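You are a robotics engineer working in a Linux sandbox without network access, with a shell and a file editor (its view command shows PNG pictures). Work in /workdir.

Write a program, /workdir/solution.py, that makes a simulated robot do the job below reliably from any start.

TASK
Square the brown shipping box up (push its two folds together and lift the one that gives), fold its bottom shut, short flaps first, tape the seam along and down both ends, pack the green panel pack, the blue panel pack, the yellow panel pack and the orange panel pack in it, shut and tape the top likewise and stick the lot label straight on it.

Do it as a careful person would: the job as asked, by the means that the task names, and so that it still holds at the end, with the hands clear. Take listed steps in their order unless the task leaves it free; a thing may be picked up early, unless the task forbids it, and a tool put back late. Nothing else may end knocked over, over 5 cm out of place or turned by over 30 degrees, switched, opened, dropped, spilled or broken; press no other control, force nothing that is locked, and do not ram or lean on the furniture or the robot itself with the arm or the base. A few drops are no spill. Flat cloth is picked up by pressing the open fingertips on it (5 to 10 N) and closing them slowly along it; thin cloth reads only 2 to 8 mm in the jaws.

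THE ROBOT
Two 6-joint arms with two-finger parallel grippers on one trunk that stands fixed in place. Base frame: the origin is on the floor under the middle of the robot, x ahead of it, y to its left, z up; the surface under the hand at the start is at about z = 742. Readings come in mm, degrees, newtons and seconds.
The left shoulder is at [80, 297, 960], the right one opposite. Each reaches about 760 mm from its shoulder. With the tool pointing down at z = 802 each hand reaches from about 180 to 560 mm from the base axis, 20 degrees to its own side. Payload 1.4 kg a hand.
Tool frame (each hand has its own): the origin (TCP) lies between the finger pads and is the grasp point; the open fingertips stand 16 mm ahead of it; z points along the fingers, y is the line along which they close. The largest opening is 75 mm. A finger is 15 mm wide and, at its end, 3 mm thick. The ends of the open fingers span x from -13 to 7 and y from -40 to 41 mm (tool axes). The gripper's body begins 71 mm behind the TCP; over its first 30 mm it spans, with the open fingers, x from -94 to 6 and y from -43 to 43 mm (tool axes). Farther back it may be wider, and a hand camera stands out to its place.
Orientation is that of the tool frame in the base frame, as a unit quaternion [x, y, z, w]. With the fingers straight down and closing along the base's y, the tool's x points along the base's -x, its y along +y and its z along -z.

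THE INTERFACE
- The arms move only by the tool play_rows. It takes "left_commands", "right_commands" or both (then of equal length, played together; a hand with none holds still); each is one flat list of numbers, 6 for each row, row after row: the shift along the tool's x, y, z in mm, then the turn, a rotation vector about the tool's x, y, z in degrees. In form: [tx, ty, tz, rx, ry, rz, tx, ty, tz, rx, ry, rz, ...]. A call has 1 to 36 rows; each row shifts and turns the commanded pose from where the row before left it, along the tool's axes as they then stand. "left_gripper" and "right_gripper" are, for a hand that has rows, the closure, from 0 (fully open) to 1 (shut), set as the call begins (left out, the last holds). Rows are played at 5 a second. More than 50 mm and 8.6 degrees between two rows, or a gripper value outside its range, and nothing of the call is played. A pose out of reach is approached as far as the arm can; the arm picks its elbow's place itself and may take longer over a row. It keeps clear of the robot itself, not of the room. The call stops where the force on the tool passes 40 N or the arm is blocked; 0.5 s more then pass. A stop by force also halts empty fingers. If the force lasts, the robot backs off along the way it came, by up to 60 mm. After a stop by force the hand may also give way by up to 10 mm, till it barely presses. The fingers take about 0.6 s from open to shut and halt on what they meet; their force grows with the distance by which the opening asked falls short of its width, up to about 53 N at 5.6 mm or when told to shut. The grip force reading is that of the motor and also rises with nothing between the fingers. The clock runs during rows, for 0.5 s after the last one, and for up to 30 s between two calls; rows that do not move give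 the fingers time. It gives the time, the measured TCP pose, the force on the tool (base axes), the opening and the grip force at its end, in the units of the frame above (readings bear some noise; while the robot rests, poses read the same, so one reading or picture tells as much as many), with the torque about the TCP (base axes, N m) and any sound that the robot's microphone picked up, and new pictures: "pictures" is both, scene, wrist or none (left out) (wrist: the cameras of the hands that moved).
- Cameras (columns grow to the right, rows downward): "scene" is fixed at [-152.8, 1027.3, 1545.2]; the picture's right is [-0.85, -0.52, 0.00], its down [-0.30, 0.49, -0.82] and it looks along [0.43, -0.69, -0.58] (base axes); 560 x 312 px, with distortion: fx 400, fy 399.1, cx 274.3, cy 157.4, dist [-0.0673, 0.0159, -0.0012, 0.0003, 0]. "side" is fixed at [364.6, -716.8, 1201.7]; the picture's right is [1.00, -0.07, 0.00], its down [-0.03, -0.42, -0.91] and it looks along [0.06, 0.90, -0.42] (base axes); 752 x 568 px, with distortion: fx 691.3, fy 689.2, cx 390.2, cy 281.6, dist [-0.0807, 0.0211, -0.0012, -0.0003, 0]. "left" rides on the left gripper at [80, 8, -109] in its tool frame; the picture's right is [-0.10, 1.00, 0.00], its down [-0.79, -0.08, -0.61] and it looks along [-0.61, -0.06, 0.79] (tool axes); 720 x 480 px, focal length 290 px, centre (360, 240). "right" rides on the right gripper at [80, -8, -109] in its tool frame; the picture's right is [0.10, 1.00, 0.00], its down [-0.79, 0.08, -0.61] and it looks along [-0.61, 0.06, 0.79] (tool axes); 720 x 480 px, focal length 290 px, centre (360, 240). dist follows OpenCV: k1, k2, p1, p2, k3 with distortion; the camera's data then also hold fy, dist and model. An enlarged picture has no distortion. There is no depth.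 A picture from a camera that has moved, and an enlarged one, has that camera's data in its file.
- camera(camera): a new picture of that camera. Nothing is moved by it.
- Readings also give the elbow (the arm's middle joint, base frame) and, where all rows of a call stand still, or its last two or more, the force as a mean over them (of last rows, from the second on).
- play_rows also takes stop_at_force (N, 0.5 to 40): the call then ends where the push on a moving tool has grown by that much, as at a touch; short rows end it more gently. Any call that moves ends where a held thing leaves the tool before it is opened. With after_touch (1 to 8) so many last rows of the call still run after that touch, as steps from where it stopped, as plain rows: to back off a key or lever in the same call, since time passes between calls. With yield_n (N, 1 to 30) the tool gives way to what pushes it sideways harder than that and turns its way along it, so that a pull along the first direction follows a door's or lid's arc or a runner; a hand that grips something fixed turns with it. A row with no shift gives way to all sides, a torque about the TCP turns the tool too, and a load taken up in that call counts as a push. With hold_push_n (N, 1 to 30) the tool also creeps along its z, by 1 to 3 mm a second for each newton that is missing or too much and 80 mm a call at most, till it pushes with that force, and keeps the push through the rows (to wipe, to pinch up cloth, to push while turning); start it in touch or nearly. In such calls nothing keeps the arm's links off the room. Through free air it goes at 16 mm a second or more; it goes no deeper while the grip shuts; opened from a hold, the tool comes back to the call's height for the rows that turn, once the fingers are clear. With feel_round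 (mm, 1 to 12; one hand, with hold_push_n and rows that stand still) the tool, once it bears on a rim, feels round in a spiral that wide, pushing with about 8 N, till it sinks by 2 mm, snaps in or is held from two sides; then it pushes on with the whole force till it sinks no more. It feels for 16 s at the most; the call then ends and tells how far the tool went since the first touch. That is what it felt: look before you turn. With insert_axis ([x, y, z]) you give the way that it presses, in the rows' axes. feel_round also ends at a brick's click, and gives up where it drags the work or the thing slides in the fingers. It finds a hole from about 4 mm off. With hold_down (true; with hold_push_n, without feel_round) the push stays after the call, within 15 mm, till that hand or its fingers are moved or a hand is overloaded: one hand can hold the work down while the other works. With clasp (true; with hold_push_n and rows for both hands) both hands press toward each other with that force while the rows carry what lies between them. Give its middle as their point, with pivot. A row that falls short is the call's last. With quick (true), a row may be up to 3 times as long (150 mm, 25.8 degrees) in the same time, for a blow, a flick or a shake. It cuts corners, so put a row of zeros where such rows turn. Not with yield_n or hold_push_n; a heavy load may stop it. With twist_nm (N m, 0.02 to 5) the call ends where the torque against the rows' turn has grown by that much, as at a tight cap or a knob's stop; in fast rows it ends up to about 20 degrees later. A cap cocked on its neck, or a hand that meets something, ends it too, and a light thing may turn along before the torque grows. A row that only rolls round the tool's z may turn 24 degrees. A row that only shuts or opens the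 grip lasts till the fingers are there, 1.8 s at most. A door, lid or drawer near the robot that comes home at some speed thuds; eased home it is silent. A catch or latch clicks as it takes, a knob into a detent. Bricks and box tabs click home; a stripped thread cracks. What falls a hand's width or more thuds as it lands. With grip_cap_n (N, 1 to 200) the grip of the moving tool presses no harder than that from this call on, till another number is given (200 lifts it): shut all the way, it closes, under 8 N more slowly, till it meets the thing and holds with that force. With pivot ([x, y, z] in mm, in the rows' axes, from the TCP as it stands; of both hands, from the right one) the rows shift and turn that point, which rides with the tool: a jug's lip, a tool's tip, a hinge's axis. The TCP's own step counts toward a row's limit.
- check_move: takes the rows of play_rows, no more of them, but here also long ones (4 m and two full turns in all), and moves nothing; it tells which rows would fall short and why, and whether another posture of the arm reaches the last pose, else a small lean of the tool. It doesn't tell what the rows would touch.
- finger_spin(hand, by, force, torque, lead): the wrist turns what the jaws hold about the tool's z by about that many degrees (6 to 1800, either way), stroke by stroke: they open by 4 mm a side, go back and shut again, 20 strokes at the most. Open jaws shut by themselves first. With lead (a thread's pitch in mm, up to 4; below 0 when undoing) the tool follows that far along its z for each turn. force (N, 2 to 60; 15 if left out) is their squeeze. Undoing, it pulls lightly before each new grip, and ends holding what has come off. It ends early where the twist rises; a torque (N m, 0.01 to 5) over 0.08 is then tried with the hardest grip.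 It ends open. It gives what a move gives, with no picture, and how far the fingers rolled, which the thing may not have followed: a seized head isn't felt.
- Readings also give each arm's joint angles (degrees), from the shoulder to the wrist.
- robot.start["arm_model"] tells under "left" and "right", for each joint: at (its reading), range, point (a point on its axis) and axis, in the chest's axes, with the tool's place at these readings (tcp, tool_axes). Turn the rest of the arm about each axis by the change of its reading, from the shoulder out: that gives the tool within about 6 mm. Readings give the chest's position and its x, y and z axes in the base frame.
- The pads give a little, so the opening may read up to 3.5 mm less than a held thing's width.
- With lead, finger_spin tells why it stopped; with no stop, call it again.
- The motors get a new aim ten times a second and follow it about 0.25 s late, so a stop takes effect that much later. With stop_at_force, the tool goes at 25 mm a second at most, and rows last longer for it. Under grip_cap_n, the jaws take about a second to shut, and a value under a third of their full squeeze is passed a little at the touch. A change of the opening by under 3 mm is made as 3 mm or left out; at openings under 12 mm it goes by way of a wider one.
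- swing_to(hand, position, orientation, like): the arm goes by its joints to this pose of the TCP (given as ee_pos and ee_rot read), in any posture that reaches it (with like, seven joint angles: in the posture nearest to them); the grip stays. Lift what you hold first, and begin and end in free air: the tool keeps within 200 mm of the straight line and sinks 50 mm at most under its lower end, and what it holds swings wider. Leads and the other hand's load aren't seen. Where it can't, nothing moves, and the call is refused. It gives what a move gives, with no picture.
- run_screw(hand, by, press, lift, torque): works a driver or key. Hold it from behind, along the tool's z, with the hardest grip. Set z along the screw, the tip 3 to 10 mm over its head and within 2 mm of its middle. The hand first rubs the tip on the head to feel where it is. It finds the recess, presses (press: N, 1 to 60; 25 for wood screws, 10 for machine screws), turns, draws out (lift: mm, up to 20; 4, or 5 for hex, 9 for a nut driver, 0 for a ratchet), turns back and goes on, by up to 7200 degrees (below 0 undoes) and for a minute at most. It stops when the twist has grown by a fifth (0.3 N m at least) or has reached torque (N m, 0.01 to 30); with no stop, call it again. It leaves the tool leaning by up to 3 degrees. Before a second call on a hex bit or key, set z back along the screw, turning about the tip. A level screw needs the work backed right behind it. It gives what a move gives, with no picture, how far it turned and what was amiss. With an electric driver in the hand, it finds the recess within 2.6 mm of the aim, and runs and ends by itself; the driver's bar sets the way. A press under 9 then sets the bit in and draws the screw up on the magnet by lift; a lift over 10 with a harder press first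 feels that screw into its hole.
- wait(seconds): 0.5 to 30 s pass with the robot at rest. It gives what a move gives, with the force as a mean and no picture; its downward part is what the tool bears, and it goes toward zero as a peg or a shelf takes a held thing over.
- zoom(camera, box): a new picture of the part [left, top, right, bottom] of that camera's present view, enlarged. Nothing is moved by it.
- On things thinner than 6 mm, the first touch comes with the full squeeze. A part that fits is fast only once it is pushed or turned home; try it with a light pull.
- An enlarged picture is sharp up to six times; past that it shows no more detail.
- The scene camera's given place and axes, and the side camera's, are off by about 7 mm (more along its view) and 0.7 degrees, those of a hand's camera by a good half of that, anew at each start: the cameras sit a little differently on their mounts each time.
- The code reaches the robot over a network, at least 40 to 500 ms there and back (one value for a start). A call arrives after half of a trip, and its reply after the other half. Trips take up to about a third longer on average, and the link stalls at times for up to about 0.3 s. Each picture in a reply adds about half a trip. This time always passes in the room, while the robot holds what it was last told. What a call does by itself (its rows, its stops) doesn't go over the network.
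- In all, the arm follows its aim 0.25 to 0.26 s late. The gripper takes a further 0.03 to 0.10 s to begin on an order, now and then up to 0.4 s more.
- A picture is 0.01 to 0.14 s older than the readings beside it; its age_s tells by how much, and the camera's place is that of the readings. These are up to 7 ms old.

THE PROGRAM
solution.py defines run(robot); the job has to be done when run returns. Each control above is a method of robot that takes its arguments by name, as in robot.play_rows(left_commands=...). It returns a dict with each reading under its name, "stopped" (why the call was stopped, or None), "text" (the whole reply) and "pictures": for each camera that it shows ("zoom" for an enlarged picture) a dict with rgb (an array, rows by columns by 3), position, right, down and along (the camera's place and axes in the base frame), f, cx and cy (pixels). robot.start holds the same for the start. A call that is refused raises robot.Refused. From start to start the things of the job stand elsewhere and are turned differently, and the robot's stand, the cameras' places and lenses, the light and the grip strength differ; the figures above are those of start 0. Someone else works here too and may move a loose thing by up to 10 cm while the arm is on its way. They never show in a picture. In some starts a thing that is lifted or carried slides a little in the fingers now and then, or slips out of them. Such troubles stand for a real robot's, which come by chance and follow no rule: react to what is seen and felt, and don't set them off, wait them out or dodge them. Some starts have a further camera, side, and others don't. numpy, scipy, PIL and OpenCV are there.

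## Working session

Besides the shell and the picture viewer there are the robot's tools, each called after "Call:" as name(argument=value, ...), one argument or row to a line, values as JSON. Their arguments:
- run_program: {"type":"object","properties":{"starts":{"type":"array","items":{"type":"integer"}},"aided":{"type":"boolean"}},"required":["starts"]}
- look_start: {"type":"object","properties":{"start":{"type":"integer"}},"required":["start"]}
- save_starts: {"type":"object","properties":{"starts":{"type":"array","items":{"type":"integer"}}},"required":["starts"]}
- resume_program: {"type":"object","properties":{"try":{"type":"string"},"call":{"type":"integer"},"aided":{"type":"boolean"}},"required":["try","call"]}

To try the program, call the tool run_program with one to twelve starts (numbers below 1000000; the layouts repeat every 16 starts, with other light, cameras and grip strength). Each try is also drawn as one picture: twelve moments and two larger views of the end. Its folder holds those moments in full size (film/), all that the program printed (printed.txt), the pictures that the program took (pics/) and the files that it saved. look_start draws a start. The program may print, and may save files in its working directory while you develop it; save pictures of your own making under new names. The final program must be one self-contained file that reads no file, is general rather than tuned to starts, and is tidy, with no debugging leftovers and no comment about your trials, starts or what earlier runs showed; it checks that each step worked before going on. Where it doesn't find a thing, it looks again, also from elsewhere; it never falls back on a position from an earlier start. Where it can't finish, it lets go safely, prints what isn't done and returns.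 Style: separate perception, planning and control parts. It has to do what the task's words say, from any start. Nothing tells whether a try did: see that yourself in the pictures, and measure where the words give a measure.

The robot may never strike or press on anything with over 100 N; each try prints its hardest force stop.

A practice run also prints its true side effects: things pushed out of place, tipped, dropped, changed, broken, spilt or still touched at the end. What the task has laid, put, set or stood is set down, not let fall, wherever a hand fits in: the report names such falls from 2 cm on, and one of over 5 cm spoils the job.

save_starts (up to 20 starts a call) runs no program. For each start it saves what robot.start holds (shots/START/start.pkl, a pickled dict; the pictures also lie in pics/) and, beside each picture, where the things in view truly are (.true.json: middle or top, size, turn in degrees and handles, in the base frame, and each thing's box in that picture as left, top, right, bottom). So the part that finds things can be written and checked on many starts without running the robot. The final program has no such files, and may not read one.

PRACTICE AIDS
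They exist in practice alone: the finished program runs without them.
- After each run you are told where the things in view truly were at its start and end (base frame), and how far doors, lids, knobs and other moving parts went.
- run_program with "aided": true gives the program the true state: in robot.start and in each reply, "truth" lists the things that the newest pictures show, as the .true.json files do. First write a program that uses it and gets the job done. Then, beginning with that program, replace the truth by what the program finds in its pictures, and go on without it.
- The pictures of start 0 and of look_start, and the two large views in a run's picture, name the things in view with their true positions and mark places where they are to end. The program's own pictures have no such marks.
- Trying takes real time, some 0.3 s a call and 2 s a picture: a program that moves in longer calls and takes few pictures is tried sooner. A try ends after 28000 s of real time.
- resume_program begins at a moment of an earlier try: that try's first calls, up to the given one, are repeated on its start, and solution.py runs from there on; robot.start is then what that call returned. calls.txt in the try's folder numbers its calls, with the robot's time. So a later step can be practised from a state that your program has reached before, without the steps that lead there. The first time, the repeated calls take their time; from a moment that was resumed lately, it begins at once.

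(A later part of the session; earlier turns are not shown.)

Call:
run_program(
  starts=[17,18,19,20,21,22,23,24],
  aided=true,
)

```text
start 17: the program ran to its end; ended at 70 s after 30 calls; force stops 0; side effects: none; picture: runs/060_start17/film.png
truly, at the start (base frame, mm): brown shipping box middle [466.0, 70.0, 744.0], turned -109.0 degrees; green panel pack middle [342.0, 334.0, 760.0], turned -118.0 degrees; brown shipping box inside top [424.0, 84.0, 820.0], turned -109.0 degrees; blue panel pack middle [492.0, 295.0, 760.0], turned -14.0 degrees; yellow panel pack middle [259.0, -202.0, 761.0], turned 96.0 degrees; orange panel pack middle [400.0, -230.0, 760.0], turned 170.0 degrees; lot label middle [507.0, 411.0, 815.0], turned -90.0 degrees; brown shipping box back bottom flap middle [333.0, -43.0, 753.0], turned to 0.0 degrees (shut 90.0, open 0.0); brown shipping box right bottom flap middle [325.0, -77.0, 746.0], turned to -0.0 degrees (shut 90.0, open 0.0); brown shipping box back wall middle [417.0, -72.0, 753.0], turned to 178.0 degrees (shut 90.0, open 0.0); brown shipping box front bottom flap middle [382.0, 99.0, 744.0], turned to 0.0 degrees (shut 90.0, open 0.0); brown shipping box back top flap middle [501.0, -101.0, 753.0], turned to 0.0 degrees (shut 90.0, open 0.0); brown shipping box left bottom flap middle [398.0, 131.0, 750.0], turned to 0.0 degrees (shut 90.0, open 0.0); brown shipping box left wall middle [478.0, 103.0, 750.0], turned to 2.0 degrees (shut 90.0, open 0.0); brown shipping box front top flap middle [550.0, 40.0, 744.0], turned to 0.0 degrees (shut 90.0, open 0.0); brown shipping box left top flap middle [558.0, 75.0, 750.0], turned to 0.0 degrees (shut 90.0, open 0.0)
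truly, at the end (base frame, mm): brown shipping box middle [466.0, 70.0, 744.0], turned -109.0 degrees; green panel pack middle [342.0, 334.0, 760.0], turned -118.0 degrees; brown shipping box inside top [424.0, 84.0, 820.0], turned -109.0 degrees; blue panel pack middle [492.0, 295.0, 760.0], turned -14.0 degrees; yellow panel pack middle [259.0, -202.0, 761.0], turned 96.0 degrees; orange panel pack middle [400.0, -230.0, 760.0], turned 170.0 degrees; lot label middle [507.0, 411.0, 815.0], turned -90.0 degrees; brown shipping box right bottom flap middle [325.0, -77.0, 746.0], turned to -0.0 degrees (shut 90.0, open 0.0); brown shipping box left bottom flap middle [398.0, 131.0, 750.0], turned to 0.0 degrees (shut 90.0, open 0.0); brown shipping box back bottom flap middle [333.0, -43.0, 753.0], turned to 0.0 degrees (shut 90.0, open 0.0); brown shipping box front bottom flap middle [382.0, 99.0, 744.0], turned to 0.0 degrees (shut 90.0, open 0.0); brown shipping box back wall middle [417.0, -72.0, 753.0], turned to 178.0 degrees (shut 90.0, open 0.0); brown shipping box left wall middle [478.0, 103.0, 750.0], turned to 2.0 degrees (shut 90.0, open 0.0); brown shipping box back top flap middle [501.0, -101.0, 753.0], turned to 0.0 degrees (shut 90.0, open 0.0); brown shipping box left top flap middle [558.0, 75.0, 750.0], turned to 0.0 degrees (shut 90.0, open 0.0); brown shipping box front top flap middle [550.0, 40.0, 744.0], turned to 0.0 degrees (shut 90.0, open 0.0)
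truly, parts that move: brown shipping box back bottom flap turns from 90 (shut) to 0 (open) degrees: 0 at the start, 0 to 0 on the way, 0 at the end; brown shipping box right bottom flap turns from 90 (shut) to 0 (open) degrees: -0 at the start, -0 to -0 on the way, -0 at the end; brown shipping box back wall turns from 90 (shut) to 0 (open) degrees: 178 at the start, 178 to 178 on the way, 178 at the end; brown shipping box front bottom flap turns from 90 (shut) to 0 (open) degrees: 0 at the start, 0 to 0 on the way, 0 at the end; brown shipping box back top flap turns from 90 (shut) to 0 (open) degrees: 0 at the start, 0 to 0 on the way, 0 at the end; brown shipping box left bottom flap turns from 90 (shut) to 0 (open) degrees: 0 at the start, 0 to 0 on the way, 0 at the end; brown shipping box left wall turns from 90 (shut) to 0 (open) degrees: 2 at the start, 2 to 2 on the way, 2 at the end; brown shipping box front top flap turns from 90 (shut) to 0 (open) degrees: 0 at the start, 0 to 0 on the way, 0 at the end
cal True 413 10.1
left [0.03, -0.54, 0.43, 1.4, -0.37, -1.95, 7.57, 0.23, 0.02, 2.64, 1.68, 2.83, 0.11, -0.22, -0.19]
right [0.1, -0.2, 0.08, 2.08, 1.09, -1.6, 7.12, 2.61, 0.05, -4.36, 4.11, 0.8, 0.12, 0.28, -0.15]

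start 18: the program ran to its end; ended at 70 s after 30 calls; force stops 0; side effects: none; picture: runs/060_start18/film.png
truly, at the start (base frame, mm): brown shipping box middle [399.0, 56.0, 744.0], turned -103.0 degrees; green panel pack middle [497.0, 432.0, 760.0], turned 100.0 degrees; brown shipping box inside top [356.0, 66.0, 820.0], turned -103.0 degrees; blue panel pack middle [545.0, 254.0, 761.0], turned -108.0 degrees; yellow panel pack middle [317.0, -274.0, 760.0], turned -14.0 degrees; orange panel pack middle [473.0, -274.0, 760.0], turned -161.0 degrees; lot label middle [390.0, 314.0, 815.0], turned -93.0 degrees; brown shipping box back bottom flap middle [279.0, -70.0, 753.0], turned to 0.0 degrees (shut 90.0, open 0.0); brown shipping box back wall middle [365.0, -91.0, 753.0], turned to 178.0 degrees (shut 90.0, open 0.0); brown shipping box right bottom flap middle [275.0, -106.0, 746.0], turned to -0.0 degrees (shut 90.0, open 0.0); brown shipping box right wall middle [357.0, -125.0, 746.0], turned to 2.0 degrees (shut 90.0, open 0.0); brown shipping box back top flap middle [452.0, -111.0, 753.0], turned to 0.0 degrees (shut 90.0, open 0.0); brown shipping box right top flap middle [440.0, -144.0, 746.0], turned to -0.0 degrees (shut 90.0, open 0.0); brown shipping box front bottom flap middle [312.0, 76.0, 744.0], turned to 0.0 degrees (shut 90.0, open 0.0); brown shipping box left bottom flap middle [324.0, 109.0, 750.0], turned to 0.0 degrees (shut 90.0, open 0.0); brown shipping box left wall middle [407.0, 90.0, 750.0], turned to 2.0 degrees (shut 90.0, open 0.0)
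truly, at the end (base frame, mm): brown shipping box middle [399.0, 56.0, 744.0], turned -103.0 degrees; green panel pack middle [497.0, 432.0, 760.0], turned 100.0 degrees; brown shipping box inside top [356.0, 66.0, 820.0], turned -103.0 degrees; blue panel pack middle [545.0, 254.0, 761.0], turned -108.0 degrees; yellow panel pack middle [317.0, -274.0, 760.0], turned -14.0 degrees; orange panel pack middle [473.0, -274.0, 760.0], turned -161.0 degrees; lot label middle [390.0, 314.0, 815.0], turned -93.0 degrees; brown shipping box left bottom flap middle [324.0, 109.0, 750.0], turned to 0.0 degrees (shut 90.0, open 0.0); brown shipping box back wall middle [365.0, -91.0, 753.0], turned to 178.0 degrees (shut 90.0, open 0.0); brown shipping box right wall middle [357.0, -125.0, 746.0], turned to 2.0 degrees (shut 90.0, open 0.0); brown shipping box back bottom flap middle [279.0, -70.0, 753.0], turned to 0.0 degrees (shut 90.0, open 0.0); brown shipping box right bottom flap middle [275.0, -106.0, 746.0], turned to -0.0 degrees (shut 90.0, open 0.0); brown shipping box front bottom flap middle [312.0, 76.0, 744.0], turned to 0.0 degrees (shut 90.0, open 0.0); brown shipping box left wall middle [407.0, 90.0, 750.0], turned to 2.0 degrees (shut 90.0, open 0.0); brown shipping box back top flap middle [452.0, -111.0, 753.0], turned to 0.0 degrees (shut 90.0, open 0.0); brown shipping box right top flap middle [440.0, -144.0, 746.0], turned to -0.0 degrees (shut 90.0, open 0.0)
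truly, parts that move: brown shipping box back bottom flap turns from 90 (shut) to 0 (open) degrees: 0 at the start, 0 to 0 on the way, 0 at the end; brown shipping box back wall turns from 90 (shut) to 0 (open) degrees: 178 at the start, 178 to 178 on the way, 178 at the end; brown shipping box right bottom flap turns from 90 (shut) to 0 (open) degrees: -0 at the start, -0 to -0 on the way, -0 at the end; brown shipping box right wall turns from 90 (shut) to 0 (open) degrees: 2 at the start, 2 to 2 on the way, 2 at the end; brown shipping box back top flap turns from 90 (shut) to 0 (open) degrees: 0 at the start, 0 to 0 on the way, 0 at the end; brown shipping box right top flap turns from 90 (shut) to 0 (open) degrees: -0 at the start, -0 to -0 on the way, -0 at the end; brown shipping box front bottom flap turns from 90 (shut) to 0 (open) degrees: 0 at the start, 0 to 0 on the way, 0 at the end; brown shipping box left bottom flap turns from 90 (shut) to 0 (open) degrees: 0 at the start, 0 to 0 on the way, 0 at the end
cal True 416 9.8
left [0.36, -0.06, -0.1, 0.37, 2.47, 1.35, -0.17, -2.53, 1.33, 3.84, 2.73, -4.11, -0.34, 0.13, 0.0]
right [0.25, 0.11, 0.14, -0.1, -0.69, -1.49, 3.09, -1.45, 2.27, 6.44, -0.2, -2.76, 0.1, 0.02, -0.1]

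start 19: the program ran to its end; ended at 66 s after 30 calls; force stops 0; side effects: none; picture: runs/060_start19/film.png
truly, at the start (base frame, mm): brown shipping box middle [343.0, -61.0, 744.0], turned -76.0 degrees; green panel pack middle [283.0, 133.0, 760.0], turned -1.0 degrees; brown shipping box inside top [299.0, -72.0, 820.0], turned -76.0 degrees; blue panel pack middle [208.0, 236.0, 760.0], turned -90.0 degrees; yellow panel pack middle [233.0, -403.0, 761.0], turned -106.0 degrees; orange panel pack middle [482.0, -419.0, 760.0], turned -102.0 degrees; lot label middle [395.0, 248.0, 815.0], turned -85.0 degrees; brown shipping box back wall middle [379.0, -207.0, 753.0], turned to 178.0 degrees (shut 90.0, open 0.0); brown shipping box back bottom flap middle [293.0, -228.0, 753.0], turned to 0.0 degrees (shut 90.0, open 0.0); brown shipping box left wall middle [334.0, -27.0, 750.0], turned to 2.0 degrees (shut 90.0, open 0.0); brown shipping box right wall middle [388.0, -241.0, 746.0], turned to 2.0 degrees (shut 90.0, open 0.0); brown shipping box left top flap middle [416.0, -7.0, 750.0], turned to 0.0 degrees (shut 90.0, open 0.0); brown shipping box back top flap middle [465.0, -185.0, 753.0], turned to 0.0 degrees (shut 90.0, open 0.0); brown shipping box left bottom flap middle [252.0, -48.0, 750.0], turned to 0.0 degrees (shut 90.0, open 0.0); brown shipping box front top flap middle [429.0, -40.0, 744.0], turned to 0.0 degrees (shut 90.0, open 0.0); label feeder middle [433.0, 251.0, 777.0], turned -85.0 degrees
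truly, at the end (base frame, mm): brown shipping box middle [343.0, -61.0, 744.0], turned -76.0 degrees; green panel pack middle [283.0, 133.0, 760.0], turned -1.0 degrees; brown shipping box inside top [299.0, -72.0, 820.0], turned -76.0 degrees; blue panel pack middle [208.0, 236.0, 760.0], turned -90.0 degrees; yellow panel pack middle [233.0, -403.0, 761.0], turned -106.0 degrees; orange panel pack middle [482.0, -419.0, 760.0], turned -102.0 degrees; lot label middle [395.0, 248.0, 815.0], turned -85.0 degrees; brown shipping box back wall middle [379.0, -207.0, 753.0], turned to 178.0 degrees (shut 90.0, open 0.0); brown shipping box left wall middle [334.0, -27.0, 750.0], turned to 2.0 degrees (shut 90.0, open 0.0); brown shipping box front bottom flap middle [256.0, -83.0, 744.0], turned to 0.0 degrees (shut 90.0, open 0.0); brown shipping box back bottom flap middle [293.0, -228.0, 753.0], turned to 0.0 degrees (shut 90.0, open 0.0); brown shipping box left bottom flap middle [252.0, -48.0, 750.0], turned to 0.0 degrees (shut 90.0, open 0.0); label feeder middle [433.0, 251.0, 777.0], turned -85.0 degrees; brown shipping box right wall middle [388.0, -241.0, 746.0], turned to 2.0 degrees (shut 90.0, open 0.0); brown shipping box front top flap middle [429.0, -40.0, 744.0], turned to 0.0 degrees (shut 90.0, open 0.0); brown shipping box back top flap middle [465.0, -185.0, 753.0], turned to 0.0 degrees (shut 90.0, open 0.0)
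truly, parts that move: brown shipping box back wall turns from 90 (shut) to 0 (open) degrees: 178 at the start, 178 to 178 on the way, 178 at the end; brown shipping box back bottom flap turns from 90 (shut) to 0 (open) degrees: 0 at the start, 0 to 0 on the way, 0 at the end; brown shipping box left wall turns from 90 (shut) to 0 (open) degrees: 2 at the start, 2 to 2 on the way, 2 at the end; brown shipping box right wall turns from 90 (shut) to 0 (open) degrees: 2 at the start, 2 to 2 on the way, 2 at the end; brown shipping box left top flap turns from 90 (shut) to 0 (open) degrees: 0 at the start, 0 to 0 on the way, 0 at the end; brown shipping box back top flap turns from 90 (shut) to 0 (open) degrees: 0 at the start, 0 to 0 on the way, 0 at the end; brown shipping box left bottom flap turns from 90 (shut) to 0 (open) degrees: 0 at the start, 0 to 0 on the way, 0 at the end; brown shipping box front top flap turns from 90 (shut) to 0 (open) degrees: 0 at the start, 0 to 0 on the way, 0 at the end
cal True 220 7.6
left [-0.07, -0.05, 0.43, 3.01, -0.1, -0.98, 14.14, -1.54, 1.48, 2.86, -5.1, -1.58, -0.12, 0.36, -0.08]
right [-0.04, -0.08, 0.36, 2.07, 0.25, 0.54, 9.06, 0.04, 0.15, 3.12, 1.82, 3.74, 0.05, 0.39, 0.09]

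start 20: the program ran to its end; ended at 67 s after 30 calls; force stops 0; side effects: none; picture: runs/060_start20/film.png
truly, at the start (base frame, mm): brown shipping box middle [442.0, -61.0, 744.0], turned -100.0 degrees; green panel pack middle [276.0, 236.0, 760.0], turned 158.0 degrees; brown shipping box inside top [398.0, -53.0, 820.0], turned -100.0 degrees; blue panel pack middle [307.0, 132.0, 761.0], turned 107.0 degrees; yellow panel pack middle [411.0, -356.0, 761.0], turned -177.0 degrees; orange panel pack middle [556.0, -378.0, 761.0], turned -34.0 degrees; lot label middle [433.0, 298.0, 815.0], turned -97.0 degrees; brown shipping box left bottom flap middle [365.0, -12.0, 750.0], turned to 0.0 degrees (shut 90.0, open 0.0); brown shipping box front bottom flap middle [354.0, -46.0, 744.0], turned to 0.0 degrees (shut 90.0, open 0.0); brown shipping box right bottom flap middle [326.0, -228.0, 746.0], turned to -0.0 degrees (shut 90.0, open 0.0); brown shipping box left wall middle [448.0, -27.0, 750.0], turned to 2.0 degrees (shut 90.0, open 0.0); red tape gun middle [502.0, -519.0, 769.0], turned -5.0 degrees; brown shipping box right wall middle [409.0, -244.0, 746.0], turned to 2.0 degrees (shut 90.0, open 0.0); brown shipping box back bottom flap middle [328.0, -193.0, 753.0], turned to 0.0 degrees (shut 90.0, open 0.0); label feeder middle [471.0, 294.0, 777.0], turned -97.0 degrees; brown shipping box back wall middle [416.0, -209.0, 753.0], turned to 178.0 degrees (shut 90.0, open 0.0)
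truly, at the end (base frame, mm): brown shipping box middle [442.0, -61.0, 744.0], turned -100.0 degrees; green panel pack middle [276.0, 236.0, 760.0], turned 158.0 degrees; brown shipping box inside top [398.0, -53.0, 820.0], turned -100.0 degrees; blue panel pack middle [307.0, 132.0, 761.0], turned 107.0 degrees; yellow panel pack middle [411.0, -356.0, 761.0], turned -177.0 degrees; orange panel pack middle [556.0, -378.0, 761.0], turned -34.0 degrees; lot label middle [433.0, 298.0, 815.0], turned -97.0 degrees; brown shipping box back bottom flap middle [328.0, -193.0, 753.0], turned to 0.0 degrees (shut 90.0, open 0.0); brown shipping box front bottom flap middle [354.0, -46.0, 744.0], turned to 0.0 degrees (shut 90.0, open 0.0); brown shipping box left bottom flap middle [365.0, -12.0, 750.0], turned to 0.0 degrees (shut 90.0, open 0.0); brown shipping box back wall middle [416.0, -209.0, 753.0], turned to 178.0 degrees (shut 90.0, open 0.0); brown shipping box right bottom flap middle [326.0, -228.0, 746.0], turned to -0.0 degrees (shut 90.0, open 0.0); brown shipping box left wall middle [448.0, -27.0, 750.0], turned to 2.0 degrees (shut 90.0, open 0.0); brown shipping box right wall middle [409.0, -244.0, 746.0], turned to 2.0 degrees (shut 90.0, open 0.0); brown shipping box back top flap middle [503.0, -224.0, 753.0], turned to 0.0 degrees (shut 90.0, open 0.0); label feeder middle [471.0, 294.0, 777.0], turned -97.0 degrees
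truly, parts that move: brown shipping box left bottom flap turns from 90 (shut) to 0 (open) degrees: 0 at the start, 0 to 0 on the way, 0 at the end; brown shipping box front bottom flap turns from 90 (shut) to 0 (open) degrees: 0 at the start, 0 to 0 on the way, 0 at the end; brown shipping box right bottom flap turns from 90 (shut) to 0 (open) degrees: -0 at the start, -0 to -0 on the way, -0 at the end; brown shipping box left wall turns from 90 (shut) to 0 (open) degrees: 2 at the start, 2 to 2 on the way, 2 at the end; brown shipping box right wall turns from 90 (shut) to 0 (open) degrees: 2 at the start, 2 to 2 on the way, 2 at the end; brown shipping box back bottom flap turns from 90 (shut) to 0 (open) degrees: 0 at the start, 0 to 0 on the way, 0 at the end; brown shipping box back wall turns from 90 (shut) to 0 (open) degrees: 178 at the start, 178 to 178 on the way, 178 at the end; brown shipping box right top flap turns from 90 (shut) to 0 (open) degrees: -0 at the start, -0 to -0 on the way, -0 at the end
cal True 351 7.8
left [-0.12, 0.22, 0.81, 0.65, -0.34, 2.52, 6.69, 2.63, 4.91, -2.17, 2.24, 0.22, -0.13, -0.07, -0.25]
right [-0.21, 0.13, 0.5, 1.7, -1.02, 1.57, 11.64, -2.31, 0.5, -10.58, -1.46, 7.6, 0.23, -0.36, 0.13]

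start 21: the program ran to its end; ended at 70 s after 30 calls; force stops 0; side effects: none; picture: runs/060_start21/film.png
truly, at the start (base frame, mm): brown shipping box middle [485.0, 28.0, 744.0], turned -90.0 degrees; green panel pack middle [349.0, 305.0, 760.0], turned 62.0 degrees; brown shipping box inside top [441.0, 28.0, 820.0], turned -90.0 degrees; blue panel pack middle [552.0, 241.0, 760.0], turned -32.0 degrees; yellow panel pack middle [434.0, -283.0, 761.0], turned 116.0 degrees; orange panel pack middle [535.0, -287.0, 760.0], turned 172.0 degrees; lot label middle [458.0, 355.0, 815.0], turned -66.0 degrees; brown shipping box back bottom flap middle [397.0, -122.0, 753.0], turned to 0.0 degrees (shut 90.0, open 0.0); brown shipping box right bottom flap middle [401.0, -157.0, 746.0], turned to -0.0 degrees (shut 90.0, open 0.0); brown shipping box front bottom flap middle [397.0, 28.0, 744.0], turned to 0.0 degrees (shut 90.0, open 0.0); brown shipping box back wall middle [486.0, -122.0, 753.0], turned to 178.0 degrees (shut 90.0, open 0.0); brown shipping box left bottom flap middle [400.0, 63.0, 750.0], turned to 0.0 degrees (shut 90.0, open 0.0); brown shipping box right wall middle [486.0, -157.0, 746.0], turned to 2.0 degrees (shut 90.0, open 0.0); brown shipping box left wall middle [485.0, 63.0, 750.0], turned to 2.0 degrees (shut 90.0, open 0.0); brown shipping box back top flap middle [575.0, -121.0, 753.0], turned to 0.0 degrees (shut 90.0, open 0.0); label feeder middle [493.0, 371.0, 777.0], turned -66.0 degrees
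truly, at the end (base frame, mm): brown shipping box middle [485.0, 28.0, 744.0], turned -90.0 degrees; green panel pack middle [349.0, 305.0, 760.0], turned 62.0 degrees; brown shipping box inside top [441.0, 28.0, 820.0], turned -90.0 degrees; blue panel pack middle [552.0, 241.0, 760.0], turned -32.0 degrees; yellow panel pack middle [434.0, -283.0, 761.0], turned 116.0 degrees; orange panel pack middle [535.0, -287.0, 760.0], turned 172.0 degrees; lot label middle [458.0, 355.0, 815.0], turned -66.0 degrees; brown shipping box back bottom flap middle [397.0, -122.0, 753.0], turned to 0.0 degrees (shut 90.0, open 0.0); brown shipping box right bottom flap middle [401.0, -157.0, 746.0], turned to -0.0 degrees (shut 90.0, open 0.0); brown shipping box left bottom flap middle [400.0, 63.0, 750.0], turned to 0.0 degrees (shut 90.0, open 0.0); brown shipping box front bottom flap middle [397.0, 28.0, 744.0], turned to 0.0 degrees (shut 90.0, open 0.0); brown shipping box back wall middle [486.0, -122.0, 753.0], turned to 178.0 degrees (shut 90.0, open 0.0); brown shipping box left wall middle [485.0, 63.0, 750.0], turned to 2.0 degrees (shut 90.0, open 0.0); brown shipping box right wall middle [486.0, -157.0, 746.0], turned to 2.0 degrees (shut 90.0, open 0.0); brown shipping box back top flap middle [575.0, -121.0, 753.0], turned to 0.0 degrees (shut 90.0, open 0.0); brown shipping box left top flap middle [570.0, 64.0, 750.0], turned to 0.0 degrees (shut 90.0, open 0.0)
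truly, parts that move: brown shipping box back bottom flap turns from 90 (shut) to 0 (open) degrees: 0 at the start, 0 to 0 on the way, 0 at the end; brown shipping box right bottom flap turns from 90 (shut) to 0 (open) degrees: -0 at the start, -0 to -0 on the way, -0 at the end; brown shipping box front bottom flap turns from 90 (shut) to 0 (open) degrees: 0 at the start, 0 to 0 on the way, 0 at the end; brown shipping box back wall turns from 90 (shut) to 0 (open) degrees: 178 at the start, 178 to 178 on the way, 178 at the end; brown shipping box left bottom flap turns from 90 (shut) to 0 (open) degrees: 0 at the start, 0 to 0 on the way, 0 at the end; brown shipping box right wall turns from 90 (shut) to 0 (open) degrees: 2 at the start, 2 to 2 on the way, 2 at the end; brown shipping box left wall turns from 90 (shut) to 0 (open) degrees: 2 at the start, 2 to 2 on the way, 2 at the end; brown shipping box back top flap turns from 90 (shut) to 0 (open) degrees: 0 at the start, 0 to 0 on the way, 0 at the end
cal True 383 10.8
left [-0.19, 0.04, 0.23, -0.14, -0.52, -2.03, 0.81, 2.04, 2.86, -0.92, -4.72, -1.5, 0.07, -0.05, 0.06]
right [-0.2, -0.19, 0.67, 4.38, -1.16, -1.83, 20.86, 2.53, -1.14, -1.44, 1.71, 2.52, 0.48, 0.09, -0.03]

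start 22: the program ran to its end; ended at 61 s after 30 calls; force stops 0; side effects: none; picture: runs/060_start22/film.png
truly, at the start (base frame, mm): brown shipping box middle [344.0, -63.0, 744.0], turned -85.0 degrees; green panel pack middle [477.0, 362.0, 760.0], turned -120.0 degrees; brown shipping box inside top [300.0, -67.0, 820.0], turned -85.0 degrees; blue panel pack middle [372.0, 193.0, 760.0], turned -23.0 degrees; yellow panel pack middle [390.0, -347.0, 760.0], turned 9.0 degrees; orange panel pack middle [517.0, -330.0, 761.0], turned -128.0 degrees; lot label middle [567.0, 248.0, 815.0], turned -66.0 degrees; brown shipping box left wall middle [341.0, -28.0, 750.0], turned to 2.0 degrees (shut 90.0, open 0.0); brown shipping box front bottom flap middle [256.0, -71.0, 744.0], turned to 0.0 degrees (shut 90.0, open 0.0); brown shipping box back wall middle [357.0, -212.0, 753.0], turned to 178.0 degrees (shut 90.0, open 0.0); brown shipping box left bottom flap middle [256.0, -35.0, 750.0], turned to 0.0 degrees (shut 90.0, open 0.0); brown shipping box back bottom flap middle [268.0, -220.0, 753.0], turned to 0.0 degrees (shut 90.0, open 0.0); brown shipping box front top flap middle [433.0, -55.0, 744.0], turned to 0.0 degrees (shut 90.0, open 0.0); brown shipping box left top flap middle [426.0, -21.0, 750.0], turned to 0.0 degrees (shut 90.0, open 0.0); brown shipping box back top flap middle [445.0, -205.0, 753.0], turned to 0.0 degrees (shut 90.0, open 0.0); label feeder middle [602.0, 263.0, 777.0], turned -66.0 degrees
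truly, at the end (base frame, mm): brown shipping box middle [344.0, -63.0, 744.0], turned -85.0 degrees; green panel pack middle [477.0, 362.0, 760.0], turned -120.0 degrees; brown shipping box inside top [300.0, -67.0, 820.0], turned -85.0 degrees; blue panel pack middle [372.0, 193.0, 760.0], turned -23.0 degrees; yellow panel pack middle [390.0, -347.0, 760.0], turned 9.0 degrees; orange panel pack middle [517.0, -330.0, 761.0], turned -128.0 degrees; lot label middle [567.0, 248.0, 815.0], turned -66.0 degrees; brown shipping box back wall middle [357.0, -212.0, 753.0], turned to 178.0 degrees (shut 90.0, open 0.0); brown shipping box left wall middle [341.0, -28.0, 750.0], turned to 2.0 degrees (shut 90.0, open 0.0); brown shipping box back bottom flap middle [268.0, -220.0, 753.0], turned to 0.0 degrees (shut 90.0, open 0.0); brown shipping box front bottom flap middle [256.0, -71.0, 744.0], turned to 0.0 degrees (shut 90.0, open 0.0); brown shipping box left bottom flap middle [256.0, -35.0, 750.0], turned to 0.0 degrees (shut 90.0, open 0.0); brown shipping box back top flap middle [445.0, -205.0, 753.0], turned to 0.0 degrees (shut 90.0, open 0.0); brown shipping box front top flap middle [433.0, -55.0, 744.0], turned to 0.0 degrees (shut 90.0, open 0.0); brown shipping box left top flap middle [426.0, -21.0, 750.0], turned to 0.0 degrees (shut 90.0, open 0.0); label feeder middle [602.0, 263.0, 777.0], turned -66.0 degrees
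truly, parts that move: brown shipping box left wall turns from 90 (shut) to 0 (open) degrees: 2 at the start, 2 to 2 on the way, 2 at the end; brown shipping box front bottom flap turns from 90 (shut) to 0 (open) degrees: 0 at the start, 0 to 0 on the way, 0 at the end; brown shipping box back wall turns from 90 (shut) to 0 (open) degrees: 178 at the start, 178 to 178 on the way, 178 at the end; brown shipping box left bottom flap turns from 90 (shut) to 0 (open) degrees: 0 at the start, 0 to 0 on the way, 0 at the end; brown shipping box back bottom flap turns from 90 (shut) to 0 (open) degrees: 0 at the start, 0 to 0 on the way, 0 at the end; brown shipping box front top flap turns from 90 (shut) to 0 (open) degrees: 0 at the start, 0 to 0 on the way, 0 at the end; brown shipping box left top flap turns from 90 (shut) to 0 (open) degrees: 0 at the start, 0 to 0 on the way, 0 at the end; brown shipping box back top flap turns from 90 (shut) to 0 (open) degrees: 0 at the start, 0 to 0 on the way, 0 at the end
cal True 412 9.2
left [-0.18, 0.15, 0.75, 0.33, -0.87, -3.13, 7.15, 1.4, 3.99, 2.59, -0.31, -5.1, -0.27, 0.09, -0.01]
right [-0.16, -0.02, 0.71, 3.13, -0.76, -1.01, 16.02, 0.53, 0.13, -1.25, 0.72, -0.84, -0.13, -0.05, -0.04]

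start 23: the program ran to its end; ended at 62 s after 30 calls; force stops 0; side effects: none; picture: runs/060_start23/film.png
truly, at the start (base frame, mm): brown shipping box middle [363.0, -91.0, 744.0], turned -82.0 degrees; green panel pack middle [317.0, 171.0, 760.0], turned 103.0 degrees; brown shipping box inside top [319.0, -96.0, 820.0], turned -82.0 degrees; blue panel pack middle [550.0, 85.0, 760.0], turned -9.0 degrees; yellow panel pack middle [388.0, -400.0, 761.0], turned 53.0 degrees; orange panel pack middle [596.0, -414.0, 761.0], turned -40.0 degrees; lot label middle [493.0, 214.0, 815.0], turned -74.0 degrees; brown shipping box back bottom flap middle [294.0, -251.0, 753.0], turned to 0.0 degrees (shut 90.0, open 0.0); brown shipping box front bottom flap middle [275.0, -102.0, 744.0], turned to 0.0 degrees (shut 90.0, open 0.0); brown shipping box left bottom flap middle [274.0, -67.0, 750.0], turned to 0.0 degrees (shut 90.0, open 0.0); brown shipping box back wall middle [383.0, -239.0, 753.0], turned to 178.0 degrees (shut 90.0, open 0.0); brown shipping box right bottom flap middle [303.0, -285.0, 746.0], turned to -0.0 degrees (shut 90.0, open 0.0); brown shipping box left wall middle [358.0, -56.0, 750.0], turned to 2.0 degrees (shut 90.0, open 0.0); brown shipping box right wall middle [387.0, -274.0, 746.0], turned to 2.0 degrees (shut 90.0, open 0.0); brown shipping box back top flap middle [471.0, -228.0, 753.0], turned to 0.0 degrees (shut 90.0, open 0.0); brown shipping box front top flap middle [451.0, -79.0, 744.0], turned to 0.0 degrees (shut 90.0, open 0.0)
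truly, at the end (base frame, mm): brown shipping box middle [363.0, -91.0, 744.0], turned -82.0 degrees; green panel pack middle [317.0, 171.0, 760.0], turned 103.0 degrees; brown shipping box inside top [319.0, -96.0, 820.0], turned -82.0 degrees; blue panel pack middle [550.0, 85.0, 760.0], turned -9.0 degrees; yellow panel pack middle [388.0, -400.0, 761.0], turned 53.0 degrees; orange panel pack middle [596.0, -414.0, 761.0], turned -40.0 degrees; lot label middle [493.0, 214.0, 815.0], turned -74.0 degrees; brown shipping box left wall middle [358.0, -56.0, 750.0], turned to 2.0 degrees (shut 90.0, open 0.0); brown shipping box left bottom flap middle [274.0, -67.0, 750.0], turned to 0.0 degrees (shut 90.0, open 0.0); brown shipping box front bottom flap middle [275.0, -102.0, 744.0], turned to 0.0 degrees (shut 90.0, open 0.0); brown shipping box back wall middle [383.0, -239.0, 753.0], turned to 178.0 degrees (shut 90.0, open 0.0); brown shipping box back bottom flap middle [294.0, -251.0, 753.0], turned to 0.0 degrees (shut 90.0, open 0.0); brown shipping box left top flap middle [443.0, -45.0, 750.0], turned to 0.0 degrees (shut 90.0, open 0.0); brown shipping box front top flap middle [451.0, -79.0, 744.0], turned to 0.0 degrees (shut 90.0, open 0.0); brown shipping box right wall middle [387.0, -274.0, 746.0], turned to 2.0 degrees (shut 90.0, open 0.0); brown shipping box back top flap middle [471.0, -228.0, 753.0], turned to 0.0 degrees (shut 90.0, open 0.0)
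truly, parts that move: brown shipping box back bottom flap turns from 90 (shut) to 0 (open) degrees: 0 at the start, 0 to 0 on the way, 0 at the end; brown shipping box front bottom flap turns from 90 (shut) to 0 (open) degrees: 0 at the start, 0 to 0 on the way, 0 at the end; brown shipping box left bottom flap turns from 90 (shut) to 0 (open) degrees: 0 at the start, 0 to 0 on the way, 0 at the end; brown shipping box back wall turns from 90 (shut) to 0 (open) degrees: 178 at the start, 178 to 178 on the way, 178 at the end; brown shipping box right bottom flap turns from 90 (shut) to 0 (open) degrees: -0 at the start, -0 to -0 on the way, -0 at the end; brown shipping box left wall turns from 90 (shut) to 0 (open) degrees: 2 at the start, 2 to 2 on the way, 2 at the end; brown shipping box right wall turns from 90 (shut) to 0 (open) degrees: 2 at the start, 2 to 2 on the way, 2 at the end; brown shipping box back top flap turns from 90 (shut) to 0 (open) degrees: 0 at the start, 0 to 0 on the way, 0 at the end
cal True 287 5.6
left [-0.17, 0.14, -0.02, 1.49, -0.72, -0.98, 6.72, 0.84, 1.46, -4.5, -6.78, -1.77, 0.05, -0.03, 0.13]
right [-0.16, -0.18, 0.29, 1.07, -1.13, -2.98, 6.49, -0.7, 0.66, -0.74, -2.3, 4.13, 0.19, -0.22, -0.18]

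start 24: the program ran to its end; ended at 63 s after 30 calls; force stops 0; side effects: none; picture: runs/060_start24/film.png
truly, at the start (base frame, mm): brown shipping box middle [437.0, -46.0, 744.0], turned -99.0 degrees; green panel pack middle [256.0, 231.0, 760.0], turned 21.0 degrees; brown shipping box inside top [393.0, -38.0, 820.0], turned -99.0 degrees; blue panel pack middle [530.0, 169.0, 760.0], turned -93.0 degrees; yellow panel pack middle [273.0, -317.0, 761.0], turned 0.0 degrees; orange panel pack middle [404.0, -338.0, 760.0], turned 6.0 degrees; lot label middle [460.0, 295.0, 815.0], turned -57.0 degrees; brown shipping box back bottom flap middle [325.0, -179.0, 753.0], turned to 0.0 degrees (shut 90.0, open 0.0); brown shipping box right bottom flap middle [324.0, -215.0, 746.0], turned to -0.0 degrees (shut 90.0, open 0.0); brown shipping box back wall middle [413.0, -194.0, 753.0], turned to 178.0 degrees (shut 90.0, open 0.0); brown shipping box front bottom flap middle [349.0, -31.0, 744.0], turned to 0.0 degrees (shut 90.0, open 0.0); brown shipping box left bottom flap middle [359.0, 3.0, 750.0], turned to 0.0 degrees (shut 90.0, open 0.0); brown shipping box left wall middle [443.0, -11.0, 750.0], turned to 2.0 degrees (shut 90.0, open 0.0); brown shipping box back top flap middle [501.0, -208.0, 753.0], turned to 0.0 degrees (shut 90.0, open 0.0); brown shipping box front top flap middle [525.0, -60.0, 744.0], turned to 0.0 degrees (shut 90.0, open 0.0); label feeder middle [492.0, 315.0, 777.0], turned -57.0 degrees
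truly, at the end (base frame, mm): brown shipping box middle [437.0, -46.0, 744.0], turned -99.0 degrees; green panel pack middle [256.0, 231.0, 760.0], turned 21.0 degrees; brown shipping box inside top [393.0, -38.0, 820.0], turned -99.0 degrees; blue panel pack middle [530.0, 169.0, 760.0], turned -93.0 degrees; yellow panel pack middle [273.0, -317.0, 761.0], turned 0.0 degrees; orange panel pack middle [404.0, -338.0, 760.0], turned 6.0 degrees; lot label middle [460.0, 295.0, 815.0], turned -57.0 degrees; brown shipping box back bottom flap middle [325.0, -179.0, 753.0], turned to 0.0 degrees (shut 90.0, open 0.0); brown shipping box back wall middle [413.0, -194.0, 753.0], turned to 178.0 degrees (shut 90.0, open 0.0); brown shipping box right bottom flap middle [324.0, -215.0, 746.0], turned to -0.0 degrees (shut 90.0, open 0.0); brown shipping box front bottom flap middle [349.0, -31.0, 744.0], turned to 0.0 degrees (shut 90.0, open 0.0); brown shipping box left bottom flap middle [359.0, 3.0, 750.0], turned to 0.0 degrees (shut 90.0, open 0.0); brown shipping box left wall middle [443.0, -11.0, 750.0], turned to 2.0 degrees (shut 90.0, open 0.0); brown shipping box back top flap middle [501.0, -208.0, 753.0], turned to 0.0 degrees (shut 90.0, open 0.0); brown shipping box front top flap middle [525.0, -60.0, 744.0], turned to 0.0 degrees (shut 90.0, open 0.0); brown shipping box left top flap middle [527.0, -24.0, 750.0], turned to 0.0 degrees (shut 90.0, open 0.0)
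truly, parts that move: brown shipping box back bottom flap turns from 90 (shut) to 0 (open) degrees: 0 at the start, 0 to 0 on the way, 0 at the end; brown shipping box right bottom flap turns from 90 (shut) to 0 (open) degrees: -0 at the start, -0 to -0 on the way, -0 at the end; brown shipping box back wall turns from 90 (shut) to 0 (open) degrees: 178 at the start, 178 to 178 on the way, 178 at the end; brown shipping box front bottom flap turns from 90 (shut) to 0 (open) degrees: 0 at the start, 0 to 0 on the way, 0 at the end; brown shipping box left bottom flap turns from 90 (shut) to 0 (open) degrees: 0 at the start, 0 to 0 on the way, 0 at the end; brown shipping box left wall turns from 90 (shut) to 0 (open) degrees: 2 at the start, 2 to 2 on the way, 2 at the end; brown shipping box back top flap turns from 90 (shut) to 0 (open) degrees: 0 at the start, 0 to 0 on the way, 0 at the end; brown shipping box front top flap turns from 90 (shut) to 0 (open) degrees: 0 at the start, 0 to 0 on the way, 0 at the end
cal True 533 11.2
left [0.05, -0.36, 0.14, -0.81, -1.12, -3.32, -0.9, 1.78, 0.85, -0.51, 0.67, -0.46, -0.17, -0.2, -0.14]
right [0.18, -0.25, 0.07, 1.79, 2.02, -0.81, 5.63, 5.38, 0.31, 3.32, 3.11, -6.69, -0.31, 0.29, 0.06]
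```

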